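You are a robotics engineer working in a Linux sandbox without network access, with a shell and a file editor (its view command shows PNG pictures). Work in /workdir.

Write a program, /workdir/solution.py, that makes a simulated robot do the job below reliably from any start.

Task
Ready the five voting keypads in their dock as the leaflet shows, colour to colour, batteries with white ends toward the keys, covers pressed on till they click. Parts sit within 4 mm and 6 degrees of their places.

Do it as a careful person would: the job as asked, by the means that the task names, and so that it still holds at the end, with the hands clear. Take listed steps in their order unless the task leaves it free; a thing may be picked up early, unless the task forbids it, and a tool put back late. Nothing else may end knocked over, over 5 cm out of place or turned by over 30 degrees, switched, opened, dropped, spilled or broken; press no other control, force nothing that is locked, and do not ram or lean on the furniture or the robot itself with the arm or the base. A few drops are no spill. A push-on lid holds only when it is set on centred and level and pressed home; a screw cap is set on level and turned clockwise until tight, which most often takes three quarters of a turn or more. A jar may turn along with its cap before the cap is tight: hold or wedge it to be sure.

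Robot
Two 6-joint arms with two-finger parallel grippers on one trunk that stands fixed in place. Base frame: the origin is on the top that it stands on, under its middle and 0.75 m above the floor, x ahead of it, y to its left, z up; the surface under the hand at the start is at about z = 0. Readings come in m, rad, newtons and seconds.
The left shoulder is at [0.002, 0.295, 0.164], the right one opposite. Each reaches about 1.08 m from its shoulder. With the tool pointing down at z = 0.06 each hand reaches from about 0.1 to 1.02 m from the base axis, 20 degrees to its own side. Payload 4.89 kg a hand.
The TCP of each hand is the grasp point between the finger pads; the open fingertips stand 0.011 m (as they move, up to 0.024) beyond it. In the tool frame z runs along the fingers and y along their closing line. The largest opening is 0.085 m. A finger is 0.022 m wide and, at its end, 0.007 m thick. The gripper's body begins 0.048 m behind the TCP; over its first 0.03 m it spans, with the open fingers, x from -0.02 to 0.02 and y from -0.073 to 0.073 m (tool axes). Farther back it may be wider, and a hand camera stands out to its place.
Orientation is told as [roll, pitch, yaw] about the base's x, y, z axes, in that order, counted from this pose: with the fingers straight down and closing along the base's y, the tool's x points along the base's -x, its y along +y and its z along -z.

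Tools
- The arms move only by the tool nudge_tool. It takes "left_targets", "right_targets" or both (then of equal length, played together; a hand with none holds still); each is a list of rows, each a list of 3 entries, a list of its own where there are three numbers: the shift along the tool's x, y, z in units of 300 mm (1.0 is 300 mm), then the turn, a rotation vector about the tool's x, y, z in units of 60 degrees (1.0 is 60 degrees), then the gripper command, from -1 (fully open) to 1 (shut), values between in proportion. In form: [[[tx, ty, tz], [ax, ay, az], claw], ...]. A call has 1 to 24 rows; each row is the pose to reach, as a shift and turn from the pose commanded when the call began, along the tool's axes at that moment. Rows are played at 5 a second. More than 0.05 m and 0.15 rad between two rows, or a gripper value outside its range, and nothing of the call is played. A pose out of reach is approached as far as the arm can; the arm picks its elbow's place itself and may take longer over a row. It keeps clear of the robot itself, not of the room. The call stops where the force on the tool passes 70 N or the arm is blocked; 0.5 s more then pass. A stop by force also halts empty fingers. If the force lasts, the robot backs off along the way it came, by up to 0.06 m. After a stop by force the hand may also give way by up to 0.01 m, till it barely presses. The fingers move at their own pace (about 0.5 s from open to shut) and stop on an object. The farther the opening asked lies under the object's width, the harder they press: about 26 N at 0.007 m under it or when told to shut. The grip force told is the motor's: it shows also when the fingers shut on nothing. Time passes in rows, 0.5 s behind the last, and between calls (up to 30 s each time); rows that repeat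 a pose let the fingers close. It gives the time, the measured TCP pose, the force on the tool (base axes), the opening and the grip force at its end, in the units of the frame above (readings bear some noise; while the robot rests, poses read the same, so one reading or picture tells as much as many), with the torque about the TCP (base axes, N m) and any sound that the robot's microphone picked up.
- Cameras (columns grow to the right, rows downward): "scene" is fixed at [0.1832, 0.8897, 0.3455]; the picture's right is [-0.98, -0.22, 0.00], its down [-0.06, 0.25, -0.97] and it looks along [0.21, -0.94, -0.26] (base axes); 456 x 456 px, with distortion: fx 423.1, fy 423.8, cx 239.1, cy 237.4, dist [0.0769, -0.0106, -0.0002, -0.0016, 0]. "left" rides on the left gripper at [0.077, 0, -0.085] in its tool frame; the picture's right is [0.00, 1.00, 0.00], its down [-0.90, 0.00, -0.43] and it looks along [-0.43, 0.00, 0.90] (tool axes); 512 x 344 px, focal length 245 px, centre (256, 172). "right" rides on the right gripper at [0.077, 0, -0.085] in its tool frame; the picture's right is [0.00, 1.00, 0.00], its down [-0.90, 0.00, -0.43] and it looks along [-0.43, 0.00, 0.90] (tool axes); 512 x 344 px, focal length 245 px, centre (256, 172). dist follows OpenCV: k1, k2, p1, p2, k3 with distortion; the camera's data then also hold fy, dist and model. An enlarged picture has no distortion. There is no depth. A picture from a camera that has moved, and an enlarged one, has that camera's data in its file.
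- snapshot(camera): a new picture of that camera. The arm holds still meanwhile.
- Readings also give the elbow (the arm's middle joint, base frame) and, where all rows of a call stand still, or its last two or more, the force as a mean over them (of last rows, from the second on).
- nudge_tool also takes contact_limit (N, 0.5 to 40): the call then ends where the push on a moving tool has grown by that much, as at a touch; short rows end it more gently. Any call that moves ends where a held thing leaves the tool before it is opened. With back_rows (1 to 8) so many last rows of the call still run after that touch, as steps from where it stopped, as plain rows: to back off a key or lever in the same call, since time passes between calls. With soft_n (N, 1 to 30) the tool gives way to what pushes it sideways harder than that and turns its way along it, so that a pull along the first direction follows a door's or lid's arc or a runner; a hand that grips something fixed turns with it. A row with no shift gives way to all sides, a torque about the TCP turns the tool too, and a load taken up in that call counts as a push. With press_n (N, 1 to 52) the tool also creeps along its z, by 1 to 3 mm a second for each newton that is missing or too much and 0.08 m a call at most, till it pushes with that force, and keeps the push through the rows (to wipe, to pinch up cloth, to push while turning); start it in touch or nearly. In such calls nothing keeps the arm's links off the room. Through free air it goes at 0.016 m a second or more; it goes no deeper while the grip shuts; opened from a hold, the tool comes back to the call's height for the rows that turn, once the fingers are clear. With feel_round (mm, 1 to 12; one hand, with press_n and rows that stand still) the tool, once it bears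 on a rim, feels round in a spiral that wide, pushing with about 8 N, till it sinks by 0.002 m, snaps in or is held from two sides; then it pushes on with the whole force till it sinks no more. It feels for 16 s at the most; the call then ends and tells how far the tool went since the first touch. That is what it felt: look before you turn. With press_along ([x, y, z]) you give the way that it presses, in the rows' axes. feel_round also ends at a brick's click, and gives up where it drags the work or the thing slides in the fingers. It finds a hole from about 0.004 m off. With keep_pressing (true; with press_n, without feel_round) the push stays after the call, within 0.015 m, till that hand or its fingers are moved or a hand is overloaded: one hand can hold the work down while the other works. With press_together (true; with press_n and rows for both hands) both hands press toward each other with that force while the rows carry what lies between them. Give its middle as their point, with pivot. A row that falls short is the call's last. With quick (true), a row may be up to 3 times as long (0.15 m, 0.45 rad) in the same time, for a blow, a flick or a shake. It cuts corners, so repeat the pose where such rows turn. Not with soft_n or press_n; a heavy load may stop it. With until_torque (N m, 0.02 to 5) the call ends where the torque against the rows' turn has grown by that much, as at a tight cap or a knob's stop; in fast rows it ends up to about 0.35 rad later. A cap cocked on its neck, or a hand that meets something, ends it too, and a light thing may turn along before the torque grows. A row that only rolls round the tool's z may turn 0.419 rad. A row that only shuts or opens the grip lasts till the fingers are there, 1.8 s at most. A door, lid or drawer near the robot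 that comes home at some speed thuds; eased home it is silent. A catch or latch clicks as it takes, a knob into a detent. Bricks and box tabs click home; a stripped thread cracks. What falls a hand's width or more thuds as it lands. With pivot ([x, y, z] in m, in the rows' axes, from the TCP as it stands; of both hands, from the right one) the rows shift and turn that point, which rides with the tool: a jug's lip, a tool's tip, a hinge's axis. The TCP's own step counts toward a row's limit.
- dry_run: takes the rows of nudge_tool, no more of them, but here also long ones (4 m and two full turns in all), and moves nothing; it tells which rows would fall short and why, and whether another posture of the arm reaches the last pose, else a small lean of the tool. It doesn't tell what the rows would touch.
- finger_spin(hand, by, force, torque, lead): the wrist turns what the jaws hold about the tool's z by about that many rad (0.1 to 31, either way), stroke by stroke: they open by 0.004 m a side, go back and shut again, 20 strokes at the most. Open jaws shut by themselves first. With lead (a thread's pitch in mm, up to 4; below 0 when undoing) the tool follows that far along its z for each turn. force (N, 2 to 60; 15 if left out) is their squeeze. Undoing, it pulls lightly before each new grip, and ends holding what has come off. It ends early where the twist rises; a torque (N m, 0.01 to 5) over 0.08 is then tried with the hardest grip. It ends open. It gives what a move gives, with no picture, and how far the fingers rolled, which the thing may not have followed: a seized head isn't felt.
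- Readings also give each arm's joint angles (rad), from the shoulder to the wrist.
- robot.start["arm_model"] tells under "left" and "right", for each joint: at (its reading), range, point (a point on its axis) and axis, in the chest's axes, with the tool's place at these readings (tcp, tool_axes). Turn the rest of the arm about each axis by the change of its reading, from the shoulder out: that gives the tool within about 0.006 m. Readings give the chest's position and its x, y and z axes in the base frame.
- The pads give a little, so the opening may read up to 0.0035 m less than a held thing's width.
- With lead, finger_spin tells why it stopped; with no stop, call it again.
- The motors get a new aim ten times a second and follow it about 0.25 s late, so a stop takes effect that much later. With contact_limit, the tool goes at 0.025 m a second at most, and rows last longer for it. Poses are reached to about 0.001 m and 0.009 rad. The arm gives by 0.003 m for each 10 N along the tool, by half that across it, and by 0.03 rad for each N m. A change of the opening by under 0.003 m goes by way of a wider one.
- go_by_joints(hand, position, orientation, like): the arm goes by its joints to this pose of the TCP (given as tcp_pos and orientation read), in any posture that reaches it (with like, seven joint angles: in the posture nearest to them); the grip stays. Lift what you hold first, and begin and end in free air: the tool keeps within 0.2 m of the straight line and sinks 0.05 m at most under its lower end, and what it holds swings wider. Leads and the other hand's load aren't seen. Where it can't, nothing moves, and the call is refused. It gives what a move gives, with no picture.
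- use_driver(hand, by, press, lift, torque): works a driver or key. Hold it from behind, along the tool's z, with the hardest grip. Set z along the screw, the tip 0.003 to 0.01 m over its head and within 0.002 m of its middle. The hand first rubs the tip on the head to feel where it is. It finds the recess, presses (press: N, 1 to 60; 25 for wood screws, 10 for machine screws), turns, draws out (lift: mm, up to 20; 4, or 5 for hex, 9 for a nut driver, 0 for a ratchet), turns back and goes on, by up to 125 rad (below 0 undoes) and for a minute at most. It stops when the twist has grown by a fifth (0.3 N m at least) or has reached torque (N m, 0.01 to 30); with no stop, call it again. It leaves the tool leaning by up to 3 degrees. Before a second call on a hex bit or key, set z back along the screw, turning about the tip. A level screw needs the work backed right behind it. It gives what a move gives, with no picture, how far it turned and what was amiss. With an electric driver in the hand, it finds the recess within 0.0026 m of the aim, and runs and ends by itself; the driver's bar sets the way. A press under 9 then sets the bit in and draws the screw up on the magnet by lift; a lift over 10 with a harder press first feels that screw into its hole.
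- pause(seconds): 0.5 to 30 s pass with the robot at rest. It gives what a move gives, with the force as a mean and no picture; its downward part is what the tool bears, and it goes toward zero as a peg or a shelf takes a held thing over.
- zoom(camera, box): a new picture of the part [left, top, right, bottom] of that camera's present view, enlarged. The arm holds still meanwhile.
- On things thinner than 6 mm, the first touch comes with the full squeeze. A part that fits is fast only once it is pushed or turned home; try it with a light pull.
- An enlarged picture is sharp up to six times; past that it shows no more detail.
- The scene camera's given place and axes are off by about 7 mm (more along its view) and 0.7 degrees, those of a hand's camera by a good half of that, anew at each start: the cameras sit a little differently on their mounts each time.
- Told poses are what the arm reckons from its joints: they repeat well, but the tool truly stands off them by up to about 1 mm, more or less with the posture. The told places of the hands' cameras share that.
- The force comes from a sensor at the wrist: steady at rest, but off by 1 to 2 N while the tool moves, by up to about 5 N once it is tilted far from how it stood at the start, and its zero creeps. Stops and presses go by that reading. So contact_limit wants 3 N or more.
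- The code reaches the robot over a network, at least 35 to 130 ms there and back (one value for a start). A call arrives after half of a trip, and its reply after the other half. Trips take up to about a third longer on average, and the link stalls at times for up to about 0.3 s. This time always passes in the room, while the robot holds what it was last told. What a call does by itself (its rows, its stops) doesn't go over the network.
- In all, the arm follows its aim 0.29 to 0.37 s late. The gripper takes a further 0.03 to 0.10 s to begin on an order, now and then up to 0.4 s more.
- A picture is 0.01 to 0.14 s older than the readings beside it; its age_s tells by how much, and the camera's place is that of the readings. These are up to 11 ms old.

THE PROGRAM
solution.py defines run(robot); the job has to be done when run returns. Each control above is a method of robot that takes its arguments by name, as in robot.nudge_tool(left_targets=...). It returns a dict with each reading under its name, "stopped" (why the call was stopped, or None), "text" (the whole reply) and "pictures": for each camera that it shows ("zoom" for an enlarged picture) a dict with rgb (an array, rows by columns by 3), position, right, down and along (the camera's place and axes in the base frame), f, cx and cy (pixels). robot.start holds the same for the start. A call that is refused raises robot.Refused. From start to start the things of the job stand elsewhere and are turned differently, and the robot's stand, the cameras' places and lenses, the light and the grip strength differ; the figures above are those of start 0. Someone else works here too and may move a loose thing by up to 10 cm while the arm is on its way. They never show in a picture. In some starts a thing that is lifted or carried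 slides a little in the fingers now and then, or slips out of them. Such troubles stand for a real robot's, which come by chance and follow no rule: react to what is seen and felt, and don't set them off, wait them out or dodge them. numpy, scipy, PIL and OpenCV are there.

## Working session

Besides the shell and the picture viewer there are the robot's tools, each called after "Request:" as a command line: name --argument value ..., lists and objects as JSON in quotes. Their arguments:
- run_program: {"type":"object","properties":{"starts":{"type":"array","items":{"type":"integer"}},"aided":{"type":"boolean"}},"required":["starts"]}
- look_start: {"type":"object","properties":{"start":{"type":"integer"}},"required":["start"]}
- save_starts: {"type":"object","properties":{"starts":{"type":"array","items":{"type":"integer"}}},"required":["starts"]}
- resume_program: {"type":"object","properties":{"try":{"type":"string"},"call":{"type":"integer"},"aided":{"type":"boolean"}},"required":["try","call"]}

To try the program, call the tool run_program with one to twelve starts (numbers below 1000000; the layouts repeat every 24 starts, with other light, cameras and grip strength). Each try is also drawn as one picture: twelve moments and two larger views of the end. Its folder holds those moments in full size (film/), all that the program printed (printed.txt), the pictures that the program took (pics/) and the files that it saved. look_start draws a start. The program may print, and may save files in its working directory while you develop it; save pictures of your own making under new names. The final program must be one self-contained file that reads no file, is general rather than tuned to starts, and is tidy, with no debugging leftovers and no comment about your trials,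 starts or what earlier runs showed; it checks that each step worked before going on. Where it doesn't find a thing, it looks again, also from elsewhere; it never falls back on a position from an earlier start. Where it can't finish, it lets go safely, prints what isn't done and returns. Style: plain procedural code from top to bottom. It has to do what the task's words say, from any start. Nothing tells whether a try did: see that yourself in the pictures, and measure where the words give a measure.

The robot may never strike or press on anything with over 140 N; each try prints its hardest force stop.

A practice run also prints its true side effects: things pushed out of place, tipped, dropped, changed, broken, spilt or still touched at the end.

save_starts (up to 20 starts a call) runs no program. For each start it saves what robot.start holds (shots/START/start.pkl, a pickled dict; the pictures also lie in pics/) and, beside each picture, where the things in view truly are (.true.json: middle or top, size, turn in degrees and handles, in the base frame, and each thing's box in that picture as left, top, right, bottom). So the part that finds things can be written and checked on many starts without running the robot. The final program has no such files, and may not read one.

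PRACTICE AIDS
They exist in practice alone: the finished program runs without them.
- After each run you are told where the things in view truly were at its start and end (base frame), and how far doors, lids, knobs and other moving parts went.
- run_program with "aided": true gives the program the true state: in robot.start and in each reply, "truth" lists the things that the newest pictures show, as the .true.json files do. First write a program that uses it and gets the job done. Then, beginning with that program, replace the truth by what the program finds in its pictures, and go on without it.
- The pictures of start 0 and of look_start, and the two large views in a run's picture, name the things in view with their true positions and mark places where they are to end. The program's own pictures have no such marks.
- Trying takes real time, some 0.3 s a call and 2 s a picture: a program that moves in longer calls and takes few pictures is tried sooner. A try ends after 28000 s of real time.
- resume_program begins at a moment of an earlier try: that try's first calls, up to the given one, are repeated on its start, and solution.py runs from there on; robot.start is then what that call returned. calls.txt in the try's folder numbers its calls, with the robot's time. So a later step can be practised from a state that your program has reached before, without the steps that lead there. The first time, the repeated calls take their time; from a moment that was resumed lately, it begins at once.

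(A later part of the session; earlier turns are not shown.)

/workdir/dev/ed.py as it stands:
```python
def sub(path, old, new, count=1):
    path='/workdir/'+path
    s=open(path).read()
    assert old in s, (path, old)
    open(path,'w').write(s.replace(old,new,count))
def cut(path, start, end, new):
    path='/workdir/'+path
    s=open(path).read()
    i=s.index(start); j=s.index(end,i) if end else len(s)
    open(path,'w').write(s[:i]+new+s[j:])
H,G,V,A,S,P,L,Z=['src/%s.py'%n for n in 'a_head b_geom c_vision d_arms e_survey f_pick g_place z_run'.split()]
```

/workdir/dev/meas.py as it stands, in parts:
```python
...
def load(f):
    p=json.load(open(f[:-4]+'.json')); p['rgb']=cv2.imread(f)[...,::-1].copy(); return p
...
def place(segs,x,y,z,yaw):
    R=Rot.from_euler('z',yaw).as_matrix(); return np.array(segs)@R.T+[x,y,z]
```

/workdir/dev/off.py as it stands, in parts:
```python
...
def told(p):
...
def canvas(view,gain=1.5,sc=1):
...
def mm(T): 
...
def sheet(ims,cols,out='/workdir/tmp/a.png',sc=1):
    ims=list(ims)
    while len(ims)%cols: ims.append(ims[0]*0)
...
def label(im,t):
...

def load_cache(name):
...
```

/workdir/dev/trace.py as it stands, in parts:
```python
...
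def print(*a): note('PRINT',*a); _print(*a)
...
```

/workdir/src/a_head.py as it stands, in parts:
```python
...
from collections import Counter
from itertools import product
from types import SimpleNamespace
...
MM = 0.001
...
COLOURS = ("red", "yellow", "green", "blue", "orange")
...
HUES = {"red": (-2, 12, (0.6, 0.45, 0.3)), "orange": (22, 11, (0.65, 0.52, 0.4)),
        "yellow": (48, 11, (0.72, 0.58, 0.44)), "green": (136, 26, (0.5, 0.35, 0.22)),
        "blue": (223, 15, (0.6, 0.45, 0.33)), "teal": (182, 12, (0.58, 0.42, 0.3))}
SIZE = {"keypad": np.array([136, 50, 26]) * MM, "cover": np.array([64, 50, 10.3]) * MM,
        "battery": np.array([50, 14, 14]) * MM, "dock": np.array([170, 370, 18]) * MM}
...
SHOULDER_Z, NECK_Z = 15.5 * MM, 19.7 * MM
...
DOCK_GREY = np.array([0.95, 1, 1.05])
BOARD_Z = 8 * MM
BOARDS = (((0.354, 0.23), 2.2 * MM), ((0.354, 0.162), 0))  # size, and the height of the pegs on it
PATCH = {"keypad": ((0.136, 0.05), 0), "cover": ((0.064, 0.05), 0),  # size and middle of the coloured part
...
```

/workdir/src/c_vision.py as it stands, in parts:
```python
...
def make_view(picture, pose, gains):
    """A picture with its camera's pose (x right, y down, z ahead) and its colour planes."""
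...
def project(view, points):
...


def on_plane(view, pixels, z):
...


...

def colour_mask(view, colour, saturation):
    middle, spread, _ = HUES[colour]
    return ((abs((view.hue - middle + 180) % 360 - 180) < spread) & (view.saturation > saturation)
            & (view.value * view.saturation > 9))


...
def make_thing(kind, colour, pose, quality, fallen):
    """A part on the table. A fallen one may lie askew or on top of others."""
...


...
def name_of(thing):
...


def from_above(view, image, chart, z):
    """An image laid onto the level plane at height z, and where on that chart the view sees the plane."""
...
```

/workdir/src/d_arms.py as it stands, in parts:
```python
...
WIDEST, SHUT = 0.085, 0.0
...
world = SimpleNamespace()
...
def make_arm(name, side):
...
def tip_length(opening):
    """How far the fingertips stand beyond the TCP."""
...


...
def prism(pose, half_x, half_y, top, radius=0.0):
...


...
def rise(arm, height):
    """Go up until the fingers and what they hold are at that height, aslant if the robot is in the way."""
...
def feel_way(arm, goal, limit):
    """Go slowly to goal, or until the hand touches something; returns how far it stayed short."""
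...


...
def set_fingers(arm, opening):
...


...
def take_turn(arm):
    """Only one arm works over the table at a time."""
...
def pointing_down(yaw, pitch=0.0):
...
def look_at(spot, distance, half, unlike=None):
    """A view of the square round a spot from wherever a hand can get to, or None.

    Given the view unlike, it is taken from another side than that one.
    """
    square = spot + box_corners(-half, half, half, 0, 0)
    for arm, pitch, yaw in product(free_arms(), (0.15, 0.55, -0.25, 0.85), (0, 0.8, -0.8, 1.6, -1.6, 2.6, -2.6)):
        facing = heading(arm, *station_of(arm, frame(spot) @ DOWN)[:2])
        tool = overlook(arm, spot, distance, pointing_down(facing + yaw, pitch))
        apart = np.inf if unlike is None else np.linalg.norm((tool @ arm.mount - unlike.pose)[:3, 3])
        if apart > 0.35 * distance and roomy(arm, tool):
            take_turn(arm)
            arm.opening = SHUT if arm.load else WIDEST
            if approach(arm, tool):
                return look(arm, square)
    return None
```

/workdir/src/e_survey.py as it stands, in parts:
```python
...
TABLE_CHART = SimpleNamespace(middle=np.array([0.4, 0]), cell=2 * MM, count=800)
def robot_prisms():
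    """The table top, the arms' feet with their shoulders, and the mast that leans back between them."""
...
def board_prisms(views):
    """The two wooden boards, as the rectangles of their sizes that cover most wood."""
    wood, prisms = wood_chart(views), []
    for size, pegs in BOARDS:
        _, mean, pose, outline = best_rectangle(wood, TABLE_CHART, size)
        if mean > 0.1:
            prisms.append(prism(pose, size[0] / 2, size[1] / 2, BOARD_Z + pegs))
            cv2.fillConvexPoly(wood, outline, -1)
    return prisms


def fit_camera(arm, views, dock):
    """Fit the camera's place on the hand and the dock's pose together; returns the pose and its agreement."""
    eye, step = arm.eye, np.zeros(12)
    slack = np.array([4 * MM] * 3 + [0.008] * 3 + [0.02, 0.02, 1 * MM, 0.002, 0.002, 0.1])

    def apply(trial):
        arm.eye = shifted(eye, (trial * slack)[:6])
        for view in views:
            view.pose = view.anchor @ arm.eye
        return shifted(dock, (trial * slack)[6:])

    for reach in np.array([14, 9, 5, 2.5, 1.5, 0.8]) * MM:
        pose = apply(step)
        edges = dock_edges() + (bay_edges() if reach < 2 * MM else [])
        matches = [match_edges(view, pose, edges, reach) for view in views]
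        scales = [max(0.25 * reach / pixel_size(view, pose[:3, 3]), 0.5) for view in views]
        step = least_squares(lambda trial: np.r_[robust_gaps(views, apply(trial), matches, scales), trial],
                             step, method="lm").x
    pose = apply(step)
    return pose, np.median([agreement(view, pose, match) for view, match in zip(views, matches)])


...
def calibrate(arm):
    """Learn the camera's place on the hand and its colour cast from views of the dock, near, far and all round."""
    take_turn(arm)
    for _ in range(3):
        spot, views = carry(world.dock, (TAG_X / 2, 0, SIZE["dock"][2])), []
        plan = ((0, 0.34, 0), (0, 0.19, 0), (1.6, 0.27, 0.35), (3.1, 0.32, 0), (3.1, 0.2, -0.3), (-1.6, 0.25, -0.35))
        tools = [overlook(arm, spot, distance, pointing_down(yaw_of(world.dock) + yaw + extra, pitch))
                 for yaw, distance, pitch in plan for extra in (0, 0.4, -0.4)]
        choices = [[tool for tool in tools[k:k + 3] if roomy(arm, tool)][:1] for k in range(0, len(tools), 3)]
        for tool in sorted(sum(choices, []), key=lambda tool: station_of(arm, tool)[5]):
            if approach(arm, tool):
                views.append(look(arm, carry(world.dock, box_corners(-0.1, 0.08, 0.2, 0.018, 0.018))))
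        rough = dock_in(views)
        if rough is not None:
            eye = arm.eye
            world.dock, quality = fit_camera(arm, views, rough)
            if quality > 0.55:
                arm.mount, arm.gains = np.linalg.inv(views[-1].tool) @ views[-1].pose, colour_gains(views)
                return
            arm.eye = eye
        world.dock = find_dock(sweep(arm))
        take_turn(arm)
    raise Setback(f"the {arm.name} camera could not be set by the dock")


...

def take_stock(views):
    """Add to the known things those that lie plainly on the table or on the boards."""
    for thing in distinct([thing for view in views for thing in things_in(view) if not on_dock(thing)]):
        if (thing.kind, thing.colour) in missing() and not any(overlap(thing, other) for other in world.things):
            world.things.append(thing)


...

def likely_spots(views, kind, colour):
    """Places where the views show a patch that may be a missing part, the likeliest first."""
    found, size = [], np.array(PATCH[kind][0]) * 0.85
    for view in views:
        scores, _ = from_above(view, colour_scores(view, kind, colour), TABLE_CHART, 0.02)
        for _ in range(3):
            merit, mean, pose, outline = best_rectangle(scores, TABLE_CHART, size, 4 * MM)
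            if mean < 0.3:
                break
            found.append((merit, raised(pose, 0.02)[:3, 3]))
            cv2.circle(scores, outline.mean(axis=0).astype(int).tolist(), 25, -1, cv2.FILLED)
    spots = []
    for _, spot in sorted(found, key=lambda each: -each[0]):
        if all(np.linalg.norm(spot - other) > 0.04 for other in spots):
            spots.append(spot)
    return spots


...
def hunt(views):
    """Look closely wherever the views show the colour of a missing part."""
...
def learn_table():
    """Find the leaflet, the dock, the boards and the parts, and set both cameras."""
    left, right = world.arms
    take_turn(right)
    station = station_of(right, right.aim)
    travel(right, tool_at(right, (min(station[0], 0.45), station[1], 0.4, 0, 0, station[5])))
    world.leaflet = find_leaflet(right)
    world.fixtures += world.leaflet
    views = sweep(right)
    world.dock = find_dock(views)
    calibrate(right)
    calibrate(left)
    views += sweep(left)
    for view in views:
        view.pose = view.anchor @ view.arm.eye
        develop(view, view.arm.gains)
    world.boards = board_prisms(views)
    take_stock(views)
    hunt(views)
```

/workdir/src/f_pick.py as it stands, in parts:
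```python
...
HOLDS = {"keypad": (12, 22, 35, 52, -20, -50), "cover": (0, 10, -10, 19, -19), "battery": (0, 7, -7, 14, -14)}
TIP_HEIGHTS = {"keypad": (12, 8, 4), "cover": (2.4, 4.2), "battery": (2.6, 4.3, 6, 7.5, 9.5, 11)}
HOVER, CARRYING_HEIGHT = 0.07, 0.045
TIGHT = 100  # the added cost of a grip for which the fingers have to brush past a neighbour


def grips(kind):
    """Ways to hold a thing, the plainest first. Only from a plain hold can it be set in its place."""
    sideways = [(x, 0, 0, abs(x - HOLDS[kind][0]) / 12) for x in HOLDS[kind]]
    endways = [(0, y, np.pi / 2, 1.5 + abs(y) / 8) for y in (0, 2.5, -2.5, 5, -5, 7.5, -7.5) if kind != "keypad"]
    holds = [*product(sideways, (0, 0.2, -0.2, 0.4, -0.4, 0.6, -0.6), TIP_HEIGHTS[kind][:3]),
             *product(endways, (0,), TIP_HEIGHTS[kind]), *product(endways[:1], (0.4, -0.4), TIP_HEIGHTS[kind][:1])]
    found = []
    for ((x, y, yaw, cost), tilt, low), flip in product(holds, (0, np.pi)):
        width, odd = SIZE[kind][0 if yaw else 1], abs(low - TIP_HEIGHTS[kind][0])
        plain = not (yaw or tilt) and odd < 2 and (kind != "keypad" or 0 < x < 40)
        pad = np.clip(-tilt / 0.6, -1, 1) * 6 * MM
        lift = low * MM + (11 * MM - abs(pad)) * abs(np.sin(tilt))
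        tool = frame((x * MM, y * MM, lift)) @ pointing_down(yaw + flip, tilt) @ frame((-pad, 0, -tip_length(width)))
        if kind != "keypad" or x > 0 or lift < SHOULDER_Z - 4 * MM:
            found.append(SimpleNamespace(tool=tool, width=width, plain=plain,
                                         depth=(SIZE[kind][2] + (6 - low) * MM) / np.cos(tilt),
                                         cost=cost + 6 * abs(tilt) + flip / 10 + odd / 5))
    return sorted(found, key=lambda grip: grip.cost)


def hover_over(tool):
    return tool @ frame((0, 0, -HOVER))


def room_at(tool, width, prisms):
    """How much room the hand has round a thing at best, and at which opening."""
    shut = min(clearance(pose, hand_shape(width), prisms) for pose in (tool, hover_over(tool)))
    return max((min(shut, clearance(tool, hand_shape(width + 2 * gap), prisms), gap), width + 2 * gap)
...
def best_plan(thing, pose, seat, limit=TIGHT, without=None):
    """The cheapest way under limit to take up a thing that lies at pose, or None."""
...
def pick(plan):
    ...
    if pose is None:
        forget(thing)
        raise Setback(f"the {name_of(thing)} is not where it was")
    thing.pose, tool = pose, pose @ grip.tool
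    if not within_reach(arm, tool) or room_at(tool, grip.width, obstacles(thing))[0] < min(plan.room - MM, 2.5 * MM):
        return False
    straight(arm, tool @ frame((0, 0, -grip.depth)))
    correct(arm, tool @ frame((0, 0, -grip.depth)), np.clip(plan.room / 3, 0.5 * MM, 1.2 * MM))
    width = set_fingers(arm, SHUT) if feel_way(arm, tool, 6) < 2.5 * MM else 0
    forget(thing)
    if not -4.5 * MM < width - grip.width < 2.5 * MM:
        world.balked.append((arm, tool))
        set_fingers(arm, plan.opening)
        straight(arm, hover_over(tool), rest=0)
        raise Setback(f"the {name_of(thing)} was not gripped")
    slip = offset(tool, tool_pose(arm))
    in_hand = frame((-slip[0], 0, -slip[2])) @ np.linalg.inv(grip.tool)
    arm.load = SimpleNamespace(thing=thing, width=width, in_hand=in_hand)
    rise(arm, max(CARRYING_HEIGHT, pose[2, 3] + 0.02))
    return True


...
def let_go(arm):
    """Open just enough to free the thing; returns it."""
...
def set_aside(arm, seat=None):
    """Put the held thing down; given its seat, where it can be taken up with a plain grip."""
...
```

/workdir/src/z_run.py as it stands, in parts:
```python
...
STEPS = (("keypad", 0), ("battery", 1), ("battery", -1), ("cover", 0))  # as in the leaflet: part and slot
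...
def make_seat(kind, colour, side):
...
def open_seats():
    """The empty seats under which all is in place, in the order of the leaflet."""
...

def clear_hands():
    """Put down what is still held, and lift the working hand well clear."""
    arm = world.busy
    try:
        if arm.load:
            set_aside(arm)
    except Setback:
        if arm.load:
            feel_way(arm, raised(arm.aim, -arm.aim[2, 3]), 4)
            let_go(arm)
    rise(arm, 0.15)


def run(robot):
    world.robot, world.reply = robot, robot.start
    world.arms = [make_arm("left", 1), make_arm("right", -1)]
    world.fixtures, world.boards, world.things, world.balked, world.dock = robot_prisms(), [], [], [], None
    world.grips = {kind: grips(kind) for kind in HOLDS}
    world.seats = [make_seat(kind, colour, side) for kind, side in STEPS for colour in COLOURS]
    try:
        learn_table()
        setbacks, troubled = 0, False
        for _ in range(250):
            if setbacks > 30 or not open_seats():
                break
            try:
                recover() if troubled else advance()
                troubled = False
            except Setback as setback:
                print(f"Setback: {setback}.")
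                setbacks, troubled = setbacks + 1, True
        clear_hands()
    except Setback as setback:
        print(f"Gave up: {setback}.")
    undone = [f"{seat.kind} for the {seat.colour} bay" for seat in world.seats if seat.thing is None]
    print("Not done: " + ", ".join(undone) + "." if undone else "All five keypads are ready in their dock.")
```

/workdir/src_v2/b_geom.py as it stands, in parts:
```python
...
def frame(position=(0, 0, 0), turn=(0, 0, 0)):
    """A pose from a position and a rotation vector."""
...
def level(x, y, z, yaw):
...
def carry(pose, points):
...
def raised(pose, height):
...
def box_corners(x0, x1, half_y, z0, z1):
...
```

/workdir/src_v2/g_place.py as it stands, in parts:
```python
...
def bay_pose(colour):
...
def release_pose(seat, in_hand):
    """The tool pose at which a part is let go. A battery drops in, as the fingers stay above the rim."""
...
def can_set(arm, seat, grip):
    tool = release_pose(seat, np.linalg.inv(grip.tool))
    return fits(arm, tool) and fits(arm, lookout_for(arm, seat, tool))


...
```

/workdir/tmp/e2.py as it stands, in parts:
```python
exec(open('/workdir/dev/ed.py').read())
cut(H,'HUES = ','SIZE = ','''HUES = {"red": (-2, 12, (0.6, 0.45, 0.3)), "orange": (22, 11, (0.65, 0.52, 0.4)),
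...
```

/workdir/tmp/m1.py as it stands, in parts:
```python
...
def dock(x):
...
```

View /workdir/tmp/a.png

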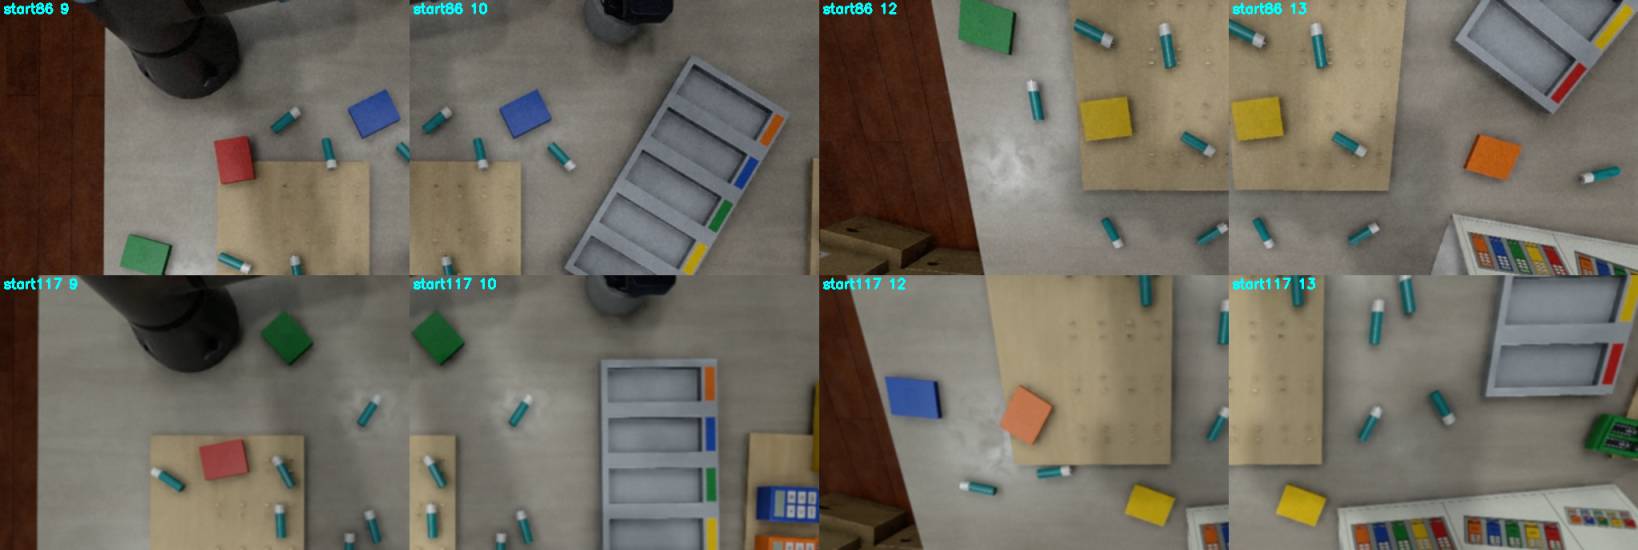

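```bash
cd /workdir; cat > tmp/e3.py <<'E'
exec(open('/workdir/dev/ed.py').read())
# boards with pegs
sub(S,'''            prisms.append(prism(pose, size[0] / 2, size[1] / 2, BOARD_Z + pegs))
''','''            prisms += [prism(pose, size[0] / 2 - inset, size[1] / 2 - inset, top)
                       for inset, top in ((0, BOARD_Z), (0.012, BOARD_Z + pegs))]
''')
# bin
sub(S,'''def fit_camera(arm''','''def bin_prisms(views):
    """The yellow bin that stands beside the boards, if the views show it."""
    points = []
    for view in views:
        mask = colour_mask(view, "yellow", HUES["yellow"][2][1]).astype(np.uint8)
        for contour in cv2.findContours(mask, cv2.RETR_EXTERNAL, cv2.CHAIN_APPROX_SIMPLE)[0]:
            footprint = np.float32(on_plane(view, contour[:, 0], 0)[:, :2])
            if cv2.contourArea(footprint) > 0.02:
                points += list(footprint)
    if not points:
        return []
    middle, (length, width), degrees = cv2.minAreaRect(np.array(points))
    return [prism(level(*middle, 0, np.radians(degrees)), length / 2, width / 2, BIN_HEIGHT, 0.02)]


def fit_camera(arm''')
sub(H,'''BOARD_Z = 8 * MM
''','''BOARD_Z, BIN_HEIGHT = 8 * MM, 0.2
''')
sub(S,'''    world.boards = board_prisms(views)
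''','''    world.boards = board_prisms(views)
    world.fixtures += bin_prisms(views)
''')
# sprawl
sub(S,'''def likely_spots(views''','''def sprawl(view, colour):
    """Where on the table's chart a colour spreads wider than any part, as it does on the floor, mat or bin."""
    laid, shown = from_above(view, colour_mask(view, colour, HUES[colour][2][2], 2), TABLE_CHART, 0.02)
    core = cv2.erode(np.uint8(cv2.blur(laid + ~shown, (7, 7)) > 0.4), np.ones((55, 55), np.uint8))
    return cv2.dilate(core, np.ones((59, 59), np.uint8)) > 0


def likely_spots(views''')
sub(S,'''        for _ in range(3):
            merit, mean''','''        scores[sprawl(view, colour)] = 0
        for _ in range(3):
            merit, mean''')
sub(V,'''def colour_mask(view, colour, saturation):
    middle, spread, _ = HUES[colour]
    return ((abs((view.hue - middle + 180) % 360 - 180) < spread) & (view.saturation > saturation)''','''def colour_mask(view, colour, saturation, breadth=1):
    middle, spread, _ = HUES[colour]
    return ((abs((view.hue - middle + 180) % 360 - 180) < spread * breadth) & (view.saturation > saturation)''')
# grips
cut(P,'TIP_HEIGHTS = ','HOVER, ','''TIP_HEIGHTS = {"keypad": (12, 8, 4), "cover": (2.4, 4.2), "battery": (2.6, 4.3, 6, 7.5)}
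''')
cut(P,'def grips(kind):','def hover_over','''def grips(kind):
    """Ways to hold a thing, the plainest first. Only from a plain hold can it be set in its place.

    A hand that comes in rolled sideways turns the thing its own way as the fingers shut.
    """
    sideways = [(x, 0, 0, abs(x - HOLDS[kind][0]) / 12) for x in HOLDS[kind]]
    endways = [(0, side * y, np.pi / 2, 1.5 + y / 8) for y in (0, 2.5, 5, 7.5, 9.5) for side in ((1, -1) if y else (1,))]
    rolls = (0, 0.2, -0.2) if kind == "keypad" else (0,)
    holds = [*product(sideways, (0, 0.2, -0.2, 0.4, -0.4, 0.6, -0.6), rolls, TIP_HEIGHTS[kind][:3]),
             *product(endways if kind != "keypad" else (), (0, 0.25, -0.25, 0.5, -0.5), rolls, TIP_HEIGHTS[kind])]
    found = []
    for ((x, y, yaw, cost), tilt, roll, low), flip in product(holds, (0, np.pi)):
        width, odd = SIZE[kind][0 if yaw else 1], abs(low - TIP_HEIGHTS[kind][0])
        pad = np.clip(-tilt / 0.6, -1, 1) * 6 * MM
        lift, skew = low * MM + (11 * MM - abs(pad)) * abs(np.sin(tilt)), abs(roll) * width / 2
        point = frame((x * MM, y * MM, lift))
        hand = pointing_down(yaw + flip, tilt) @ frame((-pad, 0, -tip_length(width)))
        if kind != "keypad" or x > 0 or lift + skew < SHOULDER_Z - 4 * MM:
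            found.append(SimpleNamespace(
                tool=point @ frame(turn=(roll, 0, 0)) @ hand, in_hand=np.linalg.inv(point @ hand), width=width,
                plain=not (yaw or tilt or roll) and odd < 2 and (kind != "keypad" or 0 < x < 40),
                depth=(SIZE[kind][2] + (6 - low) * MM + skew) / np.cos(tilt),
                cost=cost + 6 * abs(tilt) + 12 * abs(roll) + flip / 10 + odd / 5))
    return sorted(found, key=lambda grip: grip.cost)


''')
sub(P,'''    width = set_fingers(arm, SHUT) if feel_way''','''    width = set_fingers(arm, grip.width - SQUEEZE) if feel_way''')
sub(P,'''@ np.linalg.inv(grip.tool)
    arm.load''','''@ grip.in_hand
    arm.load''')
sub(P,'''HOVER, CARRYING_HEIGHT = 0.07, 0.045
''','''HOVER, CARRYING_HEIGHT = 0.07, 0.045
SQUEEZE = 12 * MM  # this far under a thing's width, the fingers press with their whole force
''')
sub(L,'''release_pose(seat, np.linalg.inv(grip.tool))''','''release_pose(seat, grip.in_hand)''')
sub(A,'''            arm.opening = SHUT if arm.load else WIDEST
''','''            arm.opening = arm.opening if arm.load else WIDEST
''')
# main loop
cut(Z,'def run(robot):',None,'''def run(robot):
    world.robot, world.reply = robot, robot.start
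    world.arms = [make_arm("left", 1), make_arm("right", -1)]
    world.fixtures, world.boards, world.things, world.balked = robot_prisms(), [], [], []
    world.dock = world.spot = None
    world.grips = {kind: grips(kind) for kind in HOLDS}
    world.seats = [make_seat(kind, colour, side) for kind, side in STEPS for colour in COLOURS]
    step, patience = learn_table, 30
    for _ in range(300):
        try:
            step()
            step = advance
        except Setback as setback:
            print(f"Setback: {setback}.")
            step = learn_table if world.spot is None else recover
            patience -= 10 if step is learn_table else 1
        if patience <= 0 or not open_seats():
            break
    clear_hands()
    undone = [f"{seat.kind} for the {seat.colour} bay" for seat in world.seats if seat.thing is None]
    print("Not done: " + ", ".join(undone) + "." if undone else "All five keypads are ready in their dock.")
''')
cut(Z,'def clear_hands():','def run(robot):','''def clear_hands():
    """Put down what is still held, and lift the working hand well clear."""
    arm = world.busy
    with suppress(Setback):
        if arm.load:
            set_aside(arm)
    with suppress(Setback):
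        if arm.load:
            feel_way(arm, raised(arm.aim, -arm.aim[2, 3]), 4)
            let_go(arm)
        rise(arm, 0.15)


''')
sub(H,'from itertools','from contextlib import suppress\nfrom itertools')
sub(S,'''    take_stock(views)
    hunt(views)''','''    take_stock(views)
    world.spot = world.dock[:3, 3]
    hunt(views)''')
sub(S,'''    left, right = world.arms
    take_turn(right)
''','''    left, right = world.arms
    world.fixtures = robot_prisms()
    take_turn(right)
''')
sub(Z,'''    world.fixtures, world.boards, world.things, world.balked = robot_prisms(), [], [], []
    world.dock = world.spot = None
''','''    world.boards, world.things, world.balked = [], [], []
    world.busy, world.dock, world.spot = world.arms[0], None, None
''')
E
python3 tmp/e3.py; cat > tmp/p1.py <<'E'
exec(open('/workdir/dev/off.py').read())
import os,re
world.grips={k:grips(k) for k in HOLDS}; print({k:len(v) for k,v in world.grips.items()})
ims=[]
for f in sorted(glob.glob('/workdir/cache/*.pkl'))[int(sys.argv[1])::2]:
    n=os.path.basename(f)[:-4]; vs=load_cache(n)
    world.boards=board_prisms(vs); b=bin_prisms(vs); world.fixtures=world.fixtures+b
    take_stock(vs); t=time.time()
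    if b:
        x,y,yaw,hx,hy,_,_=b[0]; c=carry(level(x,y,0,yaw),box_corners(-hx,hx,hy,0,0)); print(n,'bin',c.min(axis=0)[:2],c.max(axis=0)[:2],end=' ')
    else: print(n,'NO BIN',end=' ')
    print('spots',[(k,c,(np.array(s)[:,:2]*1000).round().tolist()) for k,c in (('cover','red'),('cover','orange'),('cover','yellow'),('battery','teal')) if (s:=likely_spots(vs,k,c))],'%.0fs'%(time.time()-t),flush=True)
    pickle.dump((world.boards,world.fixtures,world.things),open('/workdir/tmp/stock_%s.pkl'%n,'wb'))
E
(OMP_NUM_THREADS=1 timeout 570 python3 tmp/p1.py 0 > tmp/o0.txt 2>&1 & OMP_NUM_THREADS=1 timeout 570 python3 tmp/p1.py 1 > tmp/o1.txt 2>&1; wait); cat tmp/o0.txt tmp/o1.txt
```

```text
{'keypad': 584, 'cover': 320, 'battery': 570}
016_start73 NO BIN spots [('cover', 'red', [[286.0, -216.0]]), ('cover', 'orange', [[457.0, 93.0]]), ('cover', 'yellow', [[53.0, 233.0], [142.0, 225.0]]), ('battery', 'teal', [[327.0, -165.0], [117.0, -149.0], [537.0, 65.0]])] 11s
016_start95 bin [0.343 0.567] [0.526 0.743] spots [('cover', 'red', [[193.0, 244.0]]), ('cover', 'yellow', [[227.0, 472.0]]), ('battery', 'teal', [[185.0, 463.0], [483.0, -185.0]])] 14s
017_start81 bin [0.341 0.568] [0.527 0.747] spots [('cover', 'orange', [[407.0, 417.0], [479.0, -321.0]]), ('cover', 'yellow', [[170.0, 393.0]])] 10s
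018_start100 bin [0.345 0.566] [0.527 0.759] spots [('cover', 'orange', [[221.0, -233.0]]), ('cover', 'yellow', [[170.0, 184.0]]), ('battery', 'teal', [[189.0, 93.0], [153.0, -29.0]])] 12s
018_start102 NO BIN spots [('cover', 'yellow', [[205.0, 525.0], [492.0, -8.0]]), ('battery', 'teal', [[519.0, -241.0], [573.0, -147.0], [256.0, -274.0]])] 11s
018_start104 bin [0.336 0.513] [0.529 0.764] spots [('cover', 'orange', [[409.0, 363.0]]), ('cover', 'yellow', [[341.0, 394.0]]), ('battery', 'teal', [[301.0, -237.0], [551.0, -33.0], [593.0, -485.0]])] 11s
018_start109 bin [0.349 0.567] [0.527 0.745] spots [('cover', 'orange', [[400.0, 381.0]]), ('cover', 'yellow', [[225.0, 402.0]]), ('battery', 'teal', [[185.0, 457.0]])] 10s
018_start116 bin [0.344 0.568] [0.528 0.755] spots [('cover', 'red', [[533.0, 133.0]]), ('cover', 'orange', [[189.0, 162.0], [146.0, 214.0]]), ('cover', 'yellow', [[238.0, 432.0]]), ('battery', 'teal', [[157.0, 449.0], [309.0, 451.0], [311.0, -342.0], [403.0, -301.0], [479.0, 1.0], [436.0, -476.0]])] 10s
018_start96 bin [0.338 0.514] [0.524 0.769] spots [('cover', 'orange', [[389.0, 267.0], [481.0, -387.0]]), ('cover', 'yellow', [[222.0, 173.0]]), ('battery', 'teal', [[539.0, -225.0], [327.0, -381.0], [433.0, -355.0]])] 10s
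{'keypad': 584, 'cover': 320, 'battery': 570}
016_start86 bin [0.334 0.566] [0.525 0.754] spots [('cover', 'orange', [[403.0, 389.0]]), ('cover', 'yellow', [[218.0, 411.0]]), ('battery', 'teal', [[196.0, 472.0]])] 9s
017_start74 bin [0.341 0.566] [0.526 0.751] spots [('cover', 'orange', [[407.0, 413.0]]), ('cover', 'yellow', [[97.0, 152.0], [186.0, 135.0]]), ('battery', 'teal', [[546.0, -325.0], [496.0, -42.0], [182.0, 40.0]])] 11s
017_start86 bin [0.337 0.567] [0.525 0.758] spots [('cover', 'orange', [[403.0, 389.0]]), ('cover', 'yellow', [[218.0, 410.0]]), ('battery', 'teal', [[152.0, 455.0], [357.0, 457.0], [272.0, 488.0]])] 11s
018_start101 bin [0.346 0.566] [0.526 0.746] spots [('cover', 'orange', [[186.0, 135.0]]), ('cover', 'yellow', [[259.0, 428.0]]), ('battery', 'teal', [[314.0, -301.0], [657.0, -282.0], [541.0, -133.0]])] 9s
018_start103 bin [0.344 0.567] [0.529 0.756] spots [('cover', 'yellow', [[116.0, 199.0], [136.0, 100.0], [331.0, -471.0]]), ('battery', 'teal', [[191.0, -81.0], [637.0, -167.0], [527.0, -83.0]])] 10s
018_start107 bin [0.29  0.512] [0.464 0.724] spots [('cover', 'orange', [[369.0, 259.0]]), ('cover', 'yellow', [[75.0, 125.0]]), ('battery', 'teal', [[125.0, -71.0]])] 10s
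018_start113 bin [0.34 0.46] [0.528 0.751] spots [('cover', 'orange', [[555.0, 93.0]]), ('cover', 'yellow', [[143.0, 235.0], [227.0, 219.0]]), ('battery', 'teal', [[531.0, 675.0], [583.0, 722.0], [329.0, -517.0], [545.0, -285.0], [164.0, 6.0], [485.0, -25.0], [627.0, -312.0], [145.0, -281.0]])] 12s
018_start117 bin [0.342 0.459] [0.524 0.744] spots [('cover', 'orange', [[407.0, 283.0]]), ('cover', 'yellow', [[170.0, 318.0]]), ('battery', 'teal', [[535.0, 668.0], [579.0, 721.0], [363.0, -277.0], [595.0, -421.0], [407.0, -181.0], [533.0, -184.0]])] 11s
018_start99 bin [0.345 0.566] [0.527 0.748] spots [('cover', 'red', [[554.0, 130.0], [493.0, 49.0]]), ('cover', 'orange', [[391.0, 389.0]]), ('cover', 'yellow', [[151.0, 236.0]]), ('battery', 'teal', [[350.0, 452.0], [351.0, -209.0], [647.0, -321.0], [385.0, -477.0]])] 7s
```

```bash
cd /workdir; cat > tmp/v2.py <<'E'
exec(open('/workdir/dev/off.py').read())
ims=[]
for n in ('016_start73','018_start102','018_start104','018_start107','018_start113','018_start117'):
    vs=load_cache(n); b=bin_prisms(vs)
    for k in (5,7):
        im=canvas(vs[k],1.3)
        if b:
            x,y,yaw,hx,hy,_,_=b[0]; c=carry(level(x,y,0,yaw),box_corners(-hx,hx,hy,0,0))
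            cv2.polylines(im,[cv2.convexHull(np.int32(project(vs[k],c)))],True,(255,0,255),1)
        ims.append(label(im,n[4:]+' %d'%vs[k].index))
sheet(ims,4,sc=0.8)
E
OMP_NUM_THREADS=1 timeout 100 python3 tmp/v2.py
```

```text
(no output)
```

View /workdir/tmp/a.png

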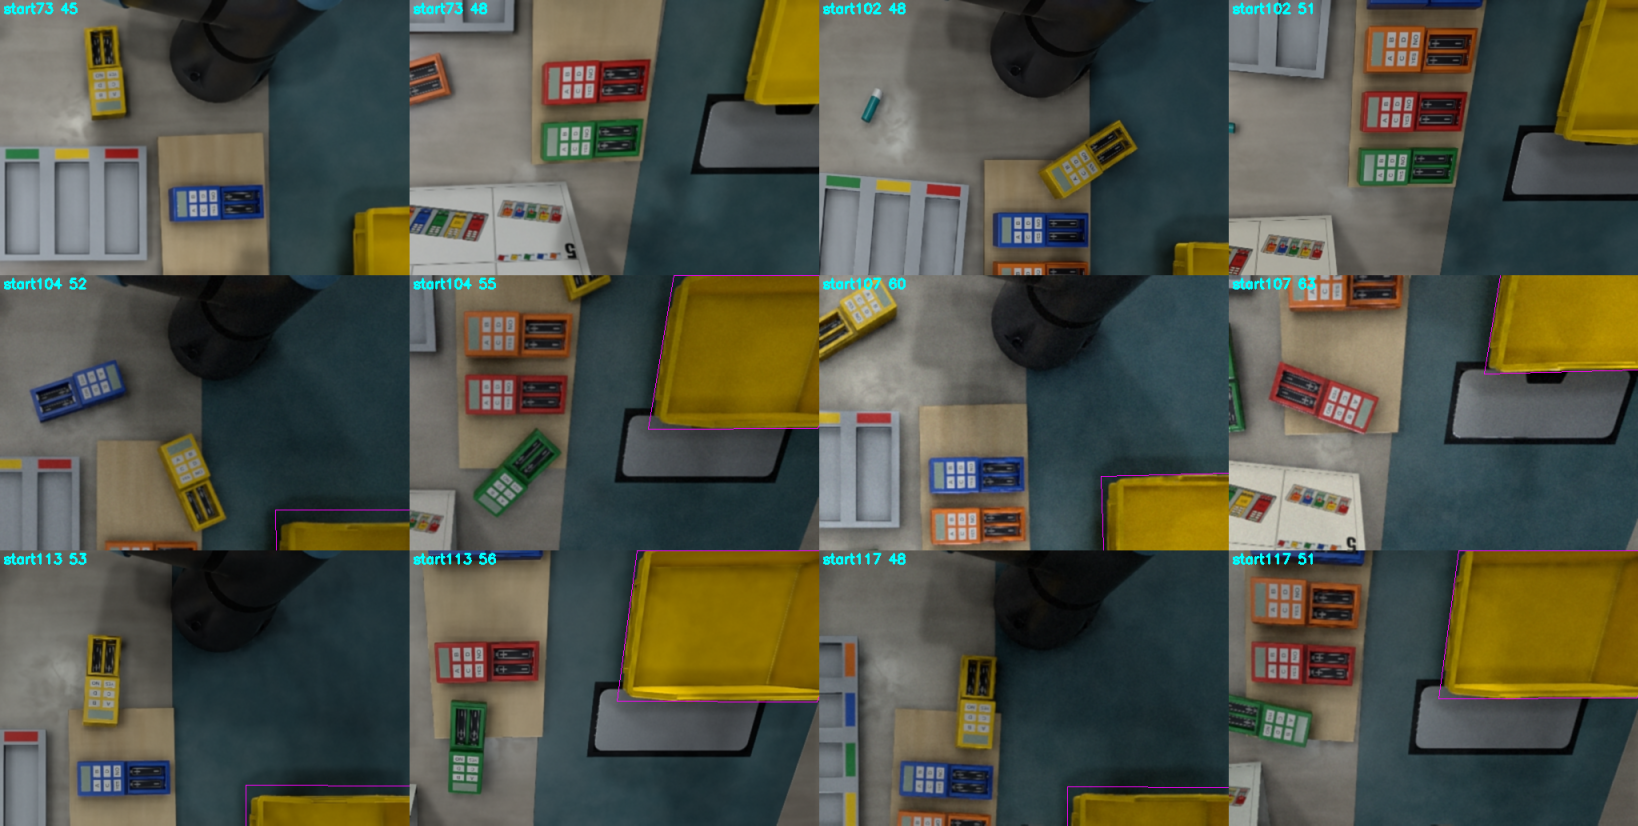

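```bash
cd /workdir; cat > tmp/v3.py <<'E'
exec(open('/workdir/dev/off.py').read())
ims=[]
for n in ('018_start113','018_start101'):
    vs=load_cache(n); b=bin_prisms(vs); x,y,yaw,hx,hy,_,_=b[0]
    st,L=pickle.load(open('/workdir/runs/%s/log.pkl'%n,'rb'))
    P=[(-1,st['pictures']['scene'])]+[(i,list(r['pictures'].values())[0]) for i,(m,k,r) in enumerate(L[:75]) if m in('zoom','snapshot')]
    cnt=0
    for i,p in P:
        v=make_view(p,told(p),1)
        if colour_mask(v,'yellow',.58).mean()>0.035 and cnt<6:
            cnt+=1; im=canvas(v,1.3)
            for z,col in ((0,(255,0,255)),(.06,(0,255,255)),(.12,(255,0,0))):
                c=carry(level(x,y,0,yaw),[(-hx,-hy,z),(hx,-hy,z),(hx,hy,z),(-hx,hy,z)])
                cv2.polylines(im,[np.int32(project(v,c))],True,col,1)
            ims.append(label(cv2.resize(im,(512,344)) if i<0 else im,n[4:]+' %d'%i))
sheet(ims,4,sc=0.8)
E
OMP_NUM_THREADS=1 timeout 100 python3 tmp/v3.py
```

```text
(no output)
```

View /workdir/tmp/a.png

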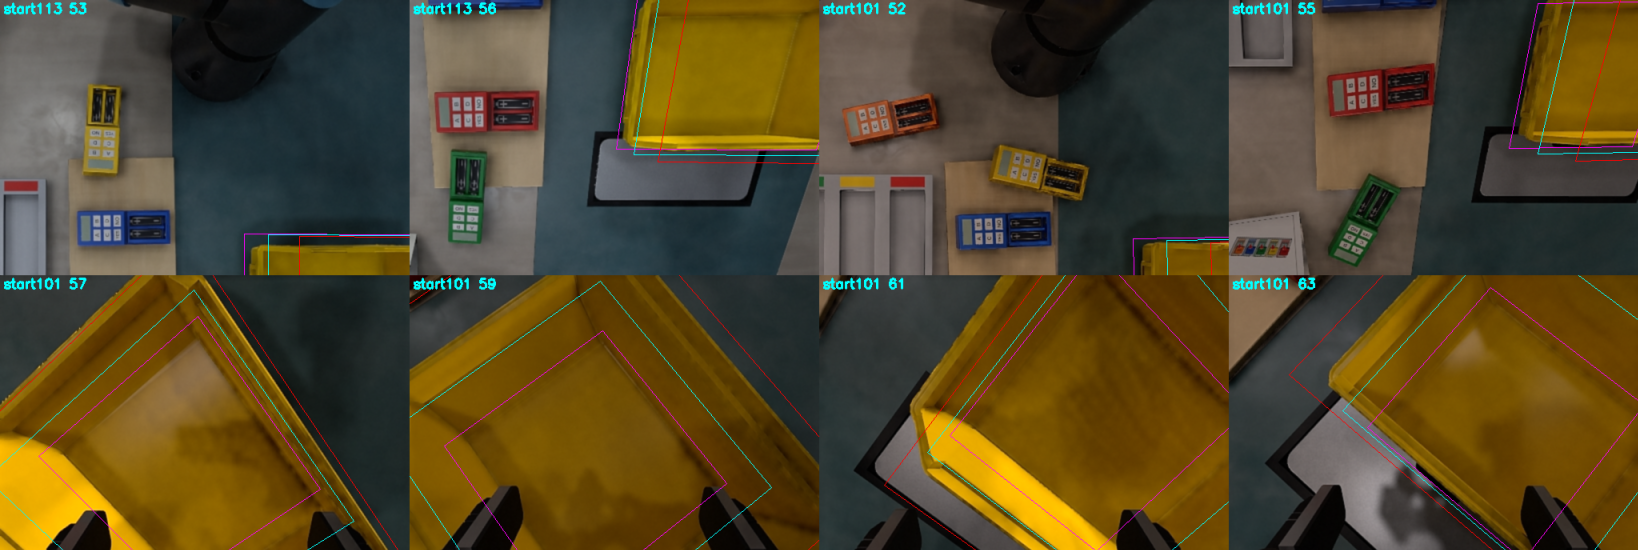

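```bash
cd /workdir; cat > tmp/e4.py <<'E'
exec(open('/workdir/dev/ed.py').read())
sub(H,'8 * MM, 0.2\n','8 * MM, 0.15\n')
sub(S,'BIN_HEIGHT, 0.02)]','BIN_HEIGHT, 0.015)]')
sub(S,'if cv2.contourArea(footprint) > 0.02:','if cv2.contourArea(footprint) > 0.011 and min(cv2.minAreaRect(footprint)[1]) > 0.09:')
E
python3 tmp/e4.py; cat > tmp/p2.py <<'E'
exec(open('/workdir/dev/off.py').read())
import os,re
world.grips={k:grips(k) for k in HOLDS}
for f in sorted(glob.glob('/workdir/cache/*.pkl'))[int(sys.argv[1])::2]:
    n=os.path.basename(f)[:-4]; vs=load_cache(n); fx=world.fixtures
    world.boards,_,world.things=pickle.load(open('/workdir/tmp/stock_%s.pkl'%n,'rb')); b=bin_prisms(vs); world.fixtures=fx+b
    print(n,'bin' if b else 'NO BIN'); 
    for s in world.seats:
        if s.kind=='keypad': s.thing=make_thing('keypad',s.colour,bay_pose(s.colour),1,False)
    for th in world.things:
        seat=next(s for s in world.seats if (s.kind,s.shade)==(th.kind,th.colour)); t=time.time()
        p=best_plan(th,th.pose,seat,np.inf)
        if p is None or p.cost>5: print('   ',name_of(th),mm(th.pose),p and (p.arm.name,'cost %.1f room %.1f'%(p.cost,p.room*1e3),p.direct,mm(p.grip.tool)),'%.1fs'%(time.time()-t),flush=True)
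E
(OMP_NUM_THREADS=1 timeout 570 python3 tmp/p2.py 0 > tmp/o0.txt 2>&1 & OMP_NUM_THREADS=1 timeout 570 python3 tmp/p2.py 1 > tmp/o1.txt 2>&1; wait); cat tmp/o0.txt tmp/o1.txt
```

```text
016_start73 NO BIN
    blue cover (191.3 -333.7 3.1|-10.5 3.2 169.9) ('left', 'cost 7.6 room 7.0', False, '(-2.2 0.0 27.0|180.0 11.5 180.0)') 0.0s
016_start95 bin
017_start81 bin
    green cover (252.4 -233.5 7.5|2.8 -1.0 81.1) ('left', 'cost 9.4 room 7.0', False, '(0.0 2.0 24.2|-180.0 -14.3 -90.0)') 0.4s
    battery (160.5 -353.5 -0.0|-0.0 -0.0 -50.7) ('left', 'cost 9.3 room 7.0', False, '(0.0 2.8 25.7|180.0 14.3 90.0)') 0.1s
018_start100 bin
018_start102 bin
    yellow keypad (232.6 483.1 9.7|0.4 -0.0 -56.5) ('right', 'cost 8.4 room 7.0', False, '(14.2 0.0 34.8|180.0 -11.5 180.0)') 0.0s
    battery (514.4 -52.1 -0.0|0.0 -0.0 -176.1) ('left', 'cost 7.8 room 5.9', False, '(0.0 2.5 23.6|180.0 0.0 -90.0)') 0.1s
018_start104 bin
    green cover (326.3 -433.9 3.6|-14.6 -0.8 177.3) ('right', 'cost 9.1 room 7.0', False, '(0.0 0.0 22.0|180.0 0.0 -90.0)') 0.1s
    battery (100.6 -293.3 -0.0|-0.0 -0.0 143.5) ('left', 'cost 9.0 room 7.0', False, '(-0.0 -2.8 25.7|-180.0 14.3 -90.0)') 0.1s
018_start109 bin
    yellow keypad (227.7 411.2 8.1|-11.2 -2.3 79.8) ('right', 'cost 9.6 room 7.0', False, '(12.0 -4.2 32.6|168.5 0.0 180.0)') 0.0s
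    red cover (226.0 -404.6 0.0|-0.0 0.0 163.5) ('left', 'cost 7.5 room 7.0', False, '(0.0 0.0 20.2|180.0 0.0 -90.0)') 0.0s
018_start116 bin
    yellow keypad (225.3 429.8 8.4|1.2 6.1 -162.5) ('left', 'cost 8.4 room 7.0', False, '(7.5 0.0 35.7|180.0 22.9 180.0)') 0.0s
    blue cover (265.6 -454.3 -0.1|-0.0 -0.0 155.3) ('left', 'cost 7.2 room 7.0', False, '(2.2 0.0 25.2|180.0 -11.5 180.0)') 0.0s
018_start96 bin
    red cover (263.3 -325.3 6.6|-1.4 -2.3 19.2) ('left', 'cost 8.2 room 5.5', False, '(0.0 0.0 22.0|180.0 0.0 90.0)') 0.1s
016_start86 bin
017_start74 bin
    blue keypad (194.8 354.6 5.3|1.3 3.4 -152.5) ('right', 'cost 9.6 room 7.0', False, '(7.5 0.0 35.7|180.0 22.9 180.0)') 0.0s
017_start86 bin
018_start101 bin
    battery (533.2 -131.3 -0.0|0.0 -0.0 -174.6) ('left', 'cost 8.4 room 5.6', False, '(0.0 -7.5 23.6|180.0 0.0 -90.0)') 0.3s
018_start103 bin
    battery (641.9 -164.8 -0.0|-0.0 -0.0 5.7) ('left', 'cost 7.5 room 7.0', False, '(0.0 0.0 23.6|180.0 0.0 -90.0)') 0.0s
018_start107 bin
    red cover (277.7 -432.2 3.8|13.9 -1.6 6.6) ('left', 'cost 10.0 room 7.0', False, '(0.0 7.0 24.2|-180.0 -14.3 -90.0)') 0.2s
    blue cover (178.6 -253.1 5.2|-16.8 -0.8 86.5) ('left', 'cost 7.9 room 4.6', False, '(0.0 0.0 22.0|180.0 0.0 -90.0)') 0.1s
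018_start113 bin
    blue cover (221.7 -470.2 5.4|-4.5 -7.9 47.8) ('left', 'cost 8.3 room 7.0', False, '(12.2 -0.0 25.2|180.0 11.5 -0.0)') 0.0s
    battery (137.2 -296.5 -0.0|0.0 0.0 171.2) ('left', 'cost 7.8 room 7.0', False, '(-9.8 0.0 28.5|180.0 11.5 180.0)') 0.0s
018_start117 bin
    orange cover (515.9 -446.5 5.5|-3.3 -1.0 146.9) None 0.7s
    battery (596.9 -416.8 -0.0|-0.0 -0.0 100.3) ('right', 'cost 11.2 room 7.0', False, '(-0.0 -2.8 30.6|-180.0 14.3 -90.0)') 0.6s
018_start99 bin
    battery (655.8 -176.6 -0.0|0.0 -0.0 -170.2) ('left', 'cost 7.8 room 7.0', False, '(9.8 0.0 28.5|180.0 -11.5 180.0)') 0.0s
```

```bash
cd /workdir; cat > tmp/v2.py <<'E'
exec(open('/workdir/dev/off.py').read())
ims=[]
for n,ks in (('018_start117',(0,2,3)),('018_start104',(0,2,3)),('018_start107',(0,2,3))):
    vs=load_cache(n); world.boards,_,world.things=pickle.load(open('/workdir/tmp/stock_%s.pkl'%n,'rb'))
    for k in ks:
        im=canvas(vs[k],1.3)
        for x,y,yaw,hx,hy,_,_ in world.boards[::2]:
            c=carry(level(x,y,0,yaw),[(-hx,-hy,.008),(hx,-hy,.008),(hx,hy,.008),(-hx,hy,.008)])
            cv2.polylines(im,[np.int32(project(vs[k],c))],True,(255,0,255),1)
        ims.append(label(im,n[4:]+' %d'%vs[k].index))
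    print(np.array(world.boards))
sheet(ims,3,sc=1)
E
OMP_NUM_THREADS=1 timeout 100 python3 tmp/v2.py
```

```text
[[ 0.409 -0.359  0.     0.177  0.115  0.     0.008]
 [ 0.409 -0.359  0.     0.165  0.103  0.     0.01 ]
 [ 0.404  0.267 -0.048  0.177  0.081  0.     0.008]
 [ 0.404  0.267 -0.048  0.165  0.069  0.     0.008]]
[[ 0.407 -0.309  0.     0.177  0.115  0.     0.008]
 [ 0.407 -0.309  0.     0.165  0.103  0.     0.01 ]
 [ 0.407  0.313  0.013  0.177  0.081  0.     0.008]
 [ 0.407  0.313  0.013  0.165  0.069  0.     0.008]]
[[ 0.357 -0.311  0.     0.177  0.115  0.     0.008]
 [ 0.357 -0.311  0.     0.165  0.103  0.     0.01 ]
 [ 0.367  0.318  0.026  0.177  0.081  0.     0.008]
 [ 0.367  0.318  0.026  0.165  0.069  0.     0.008]]
```

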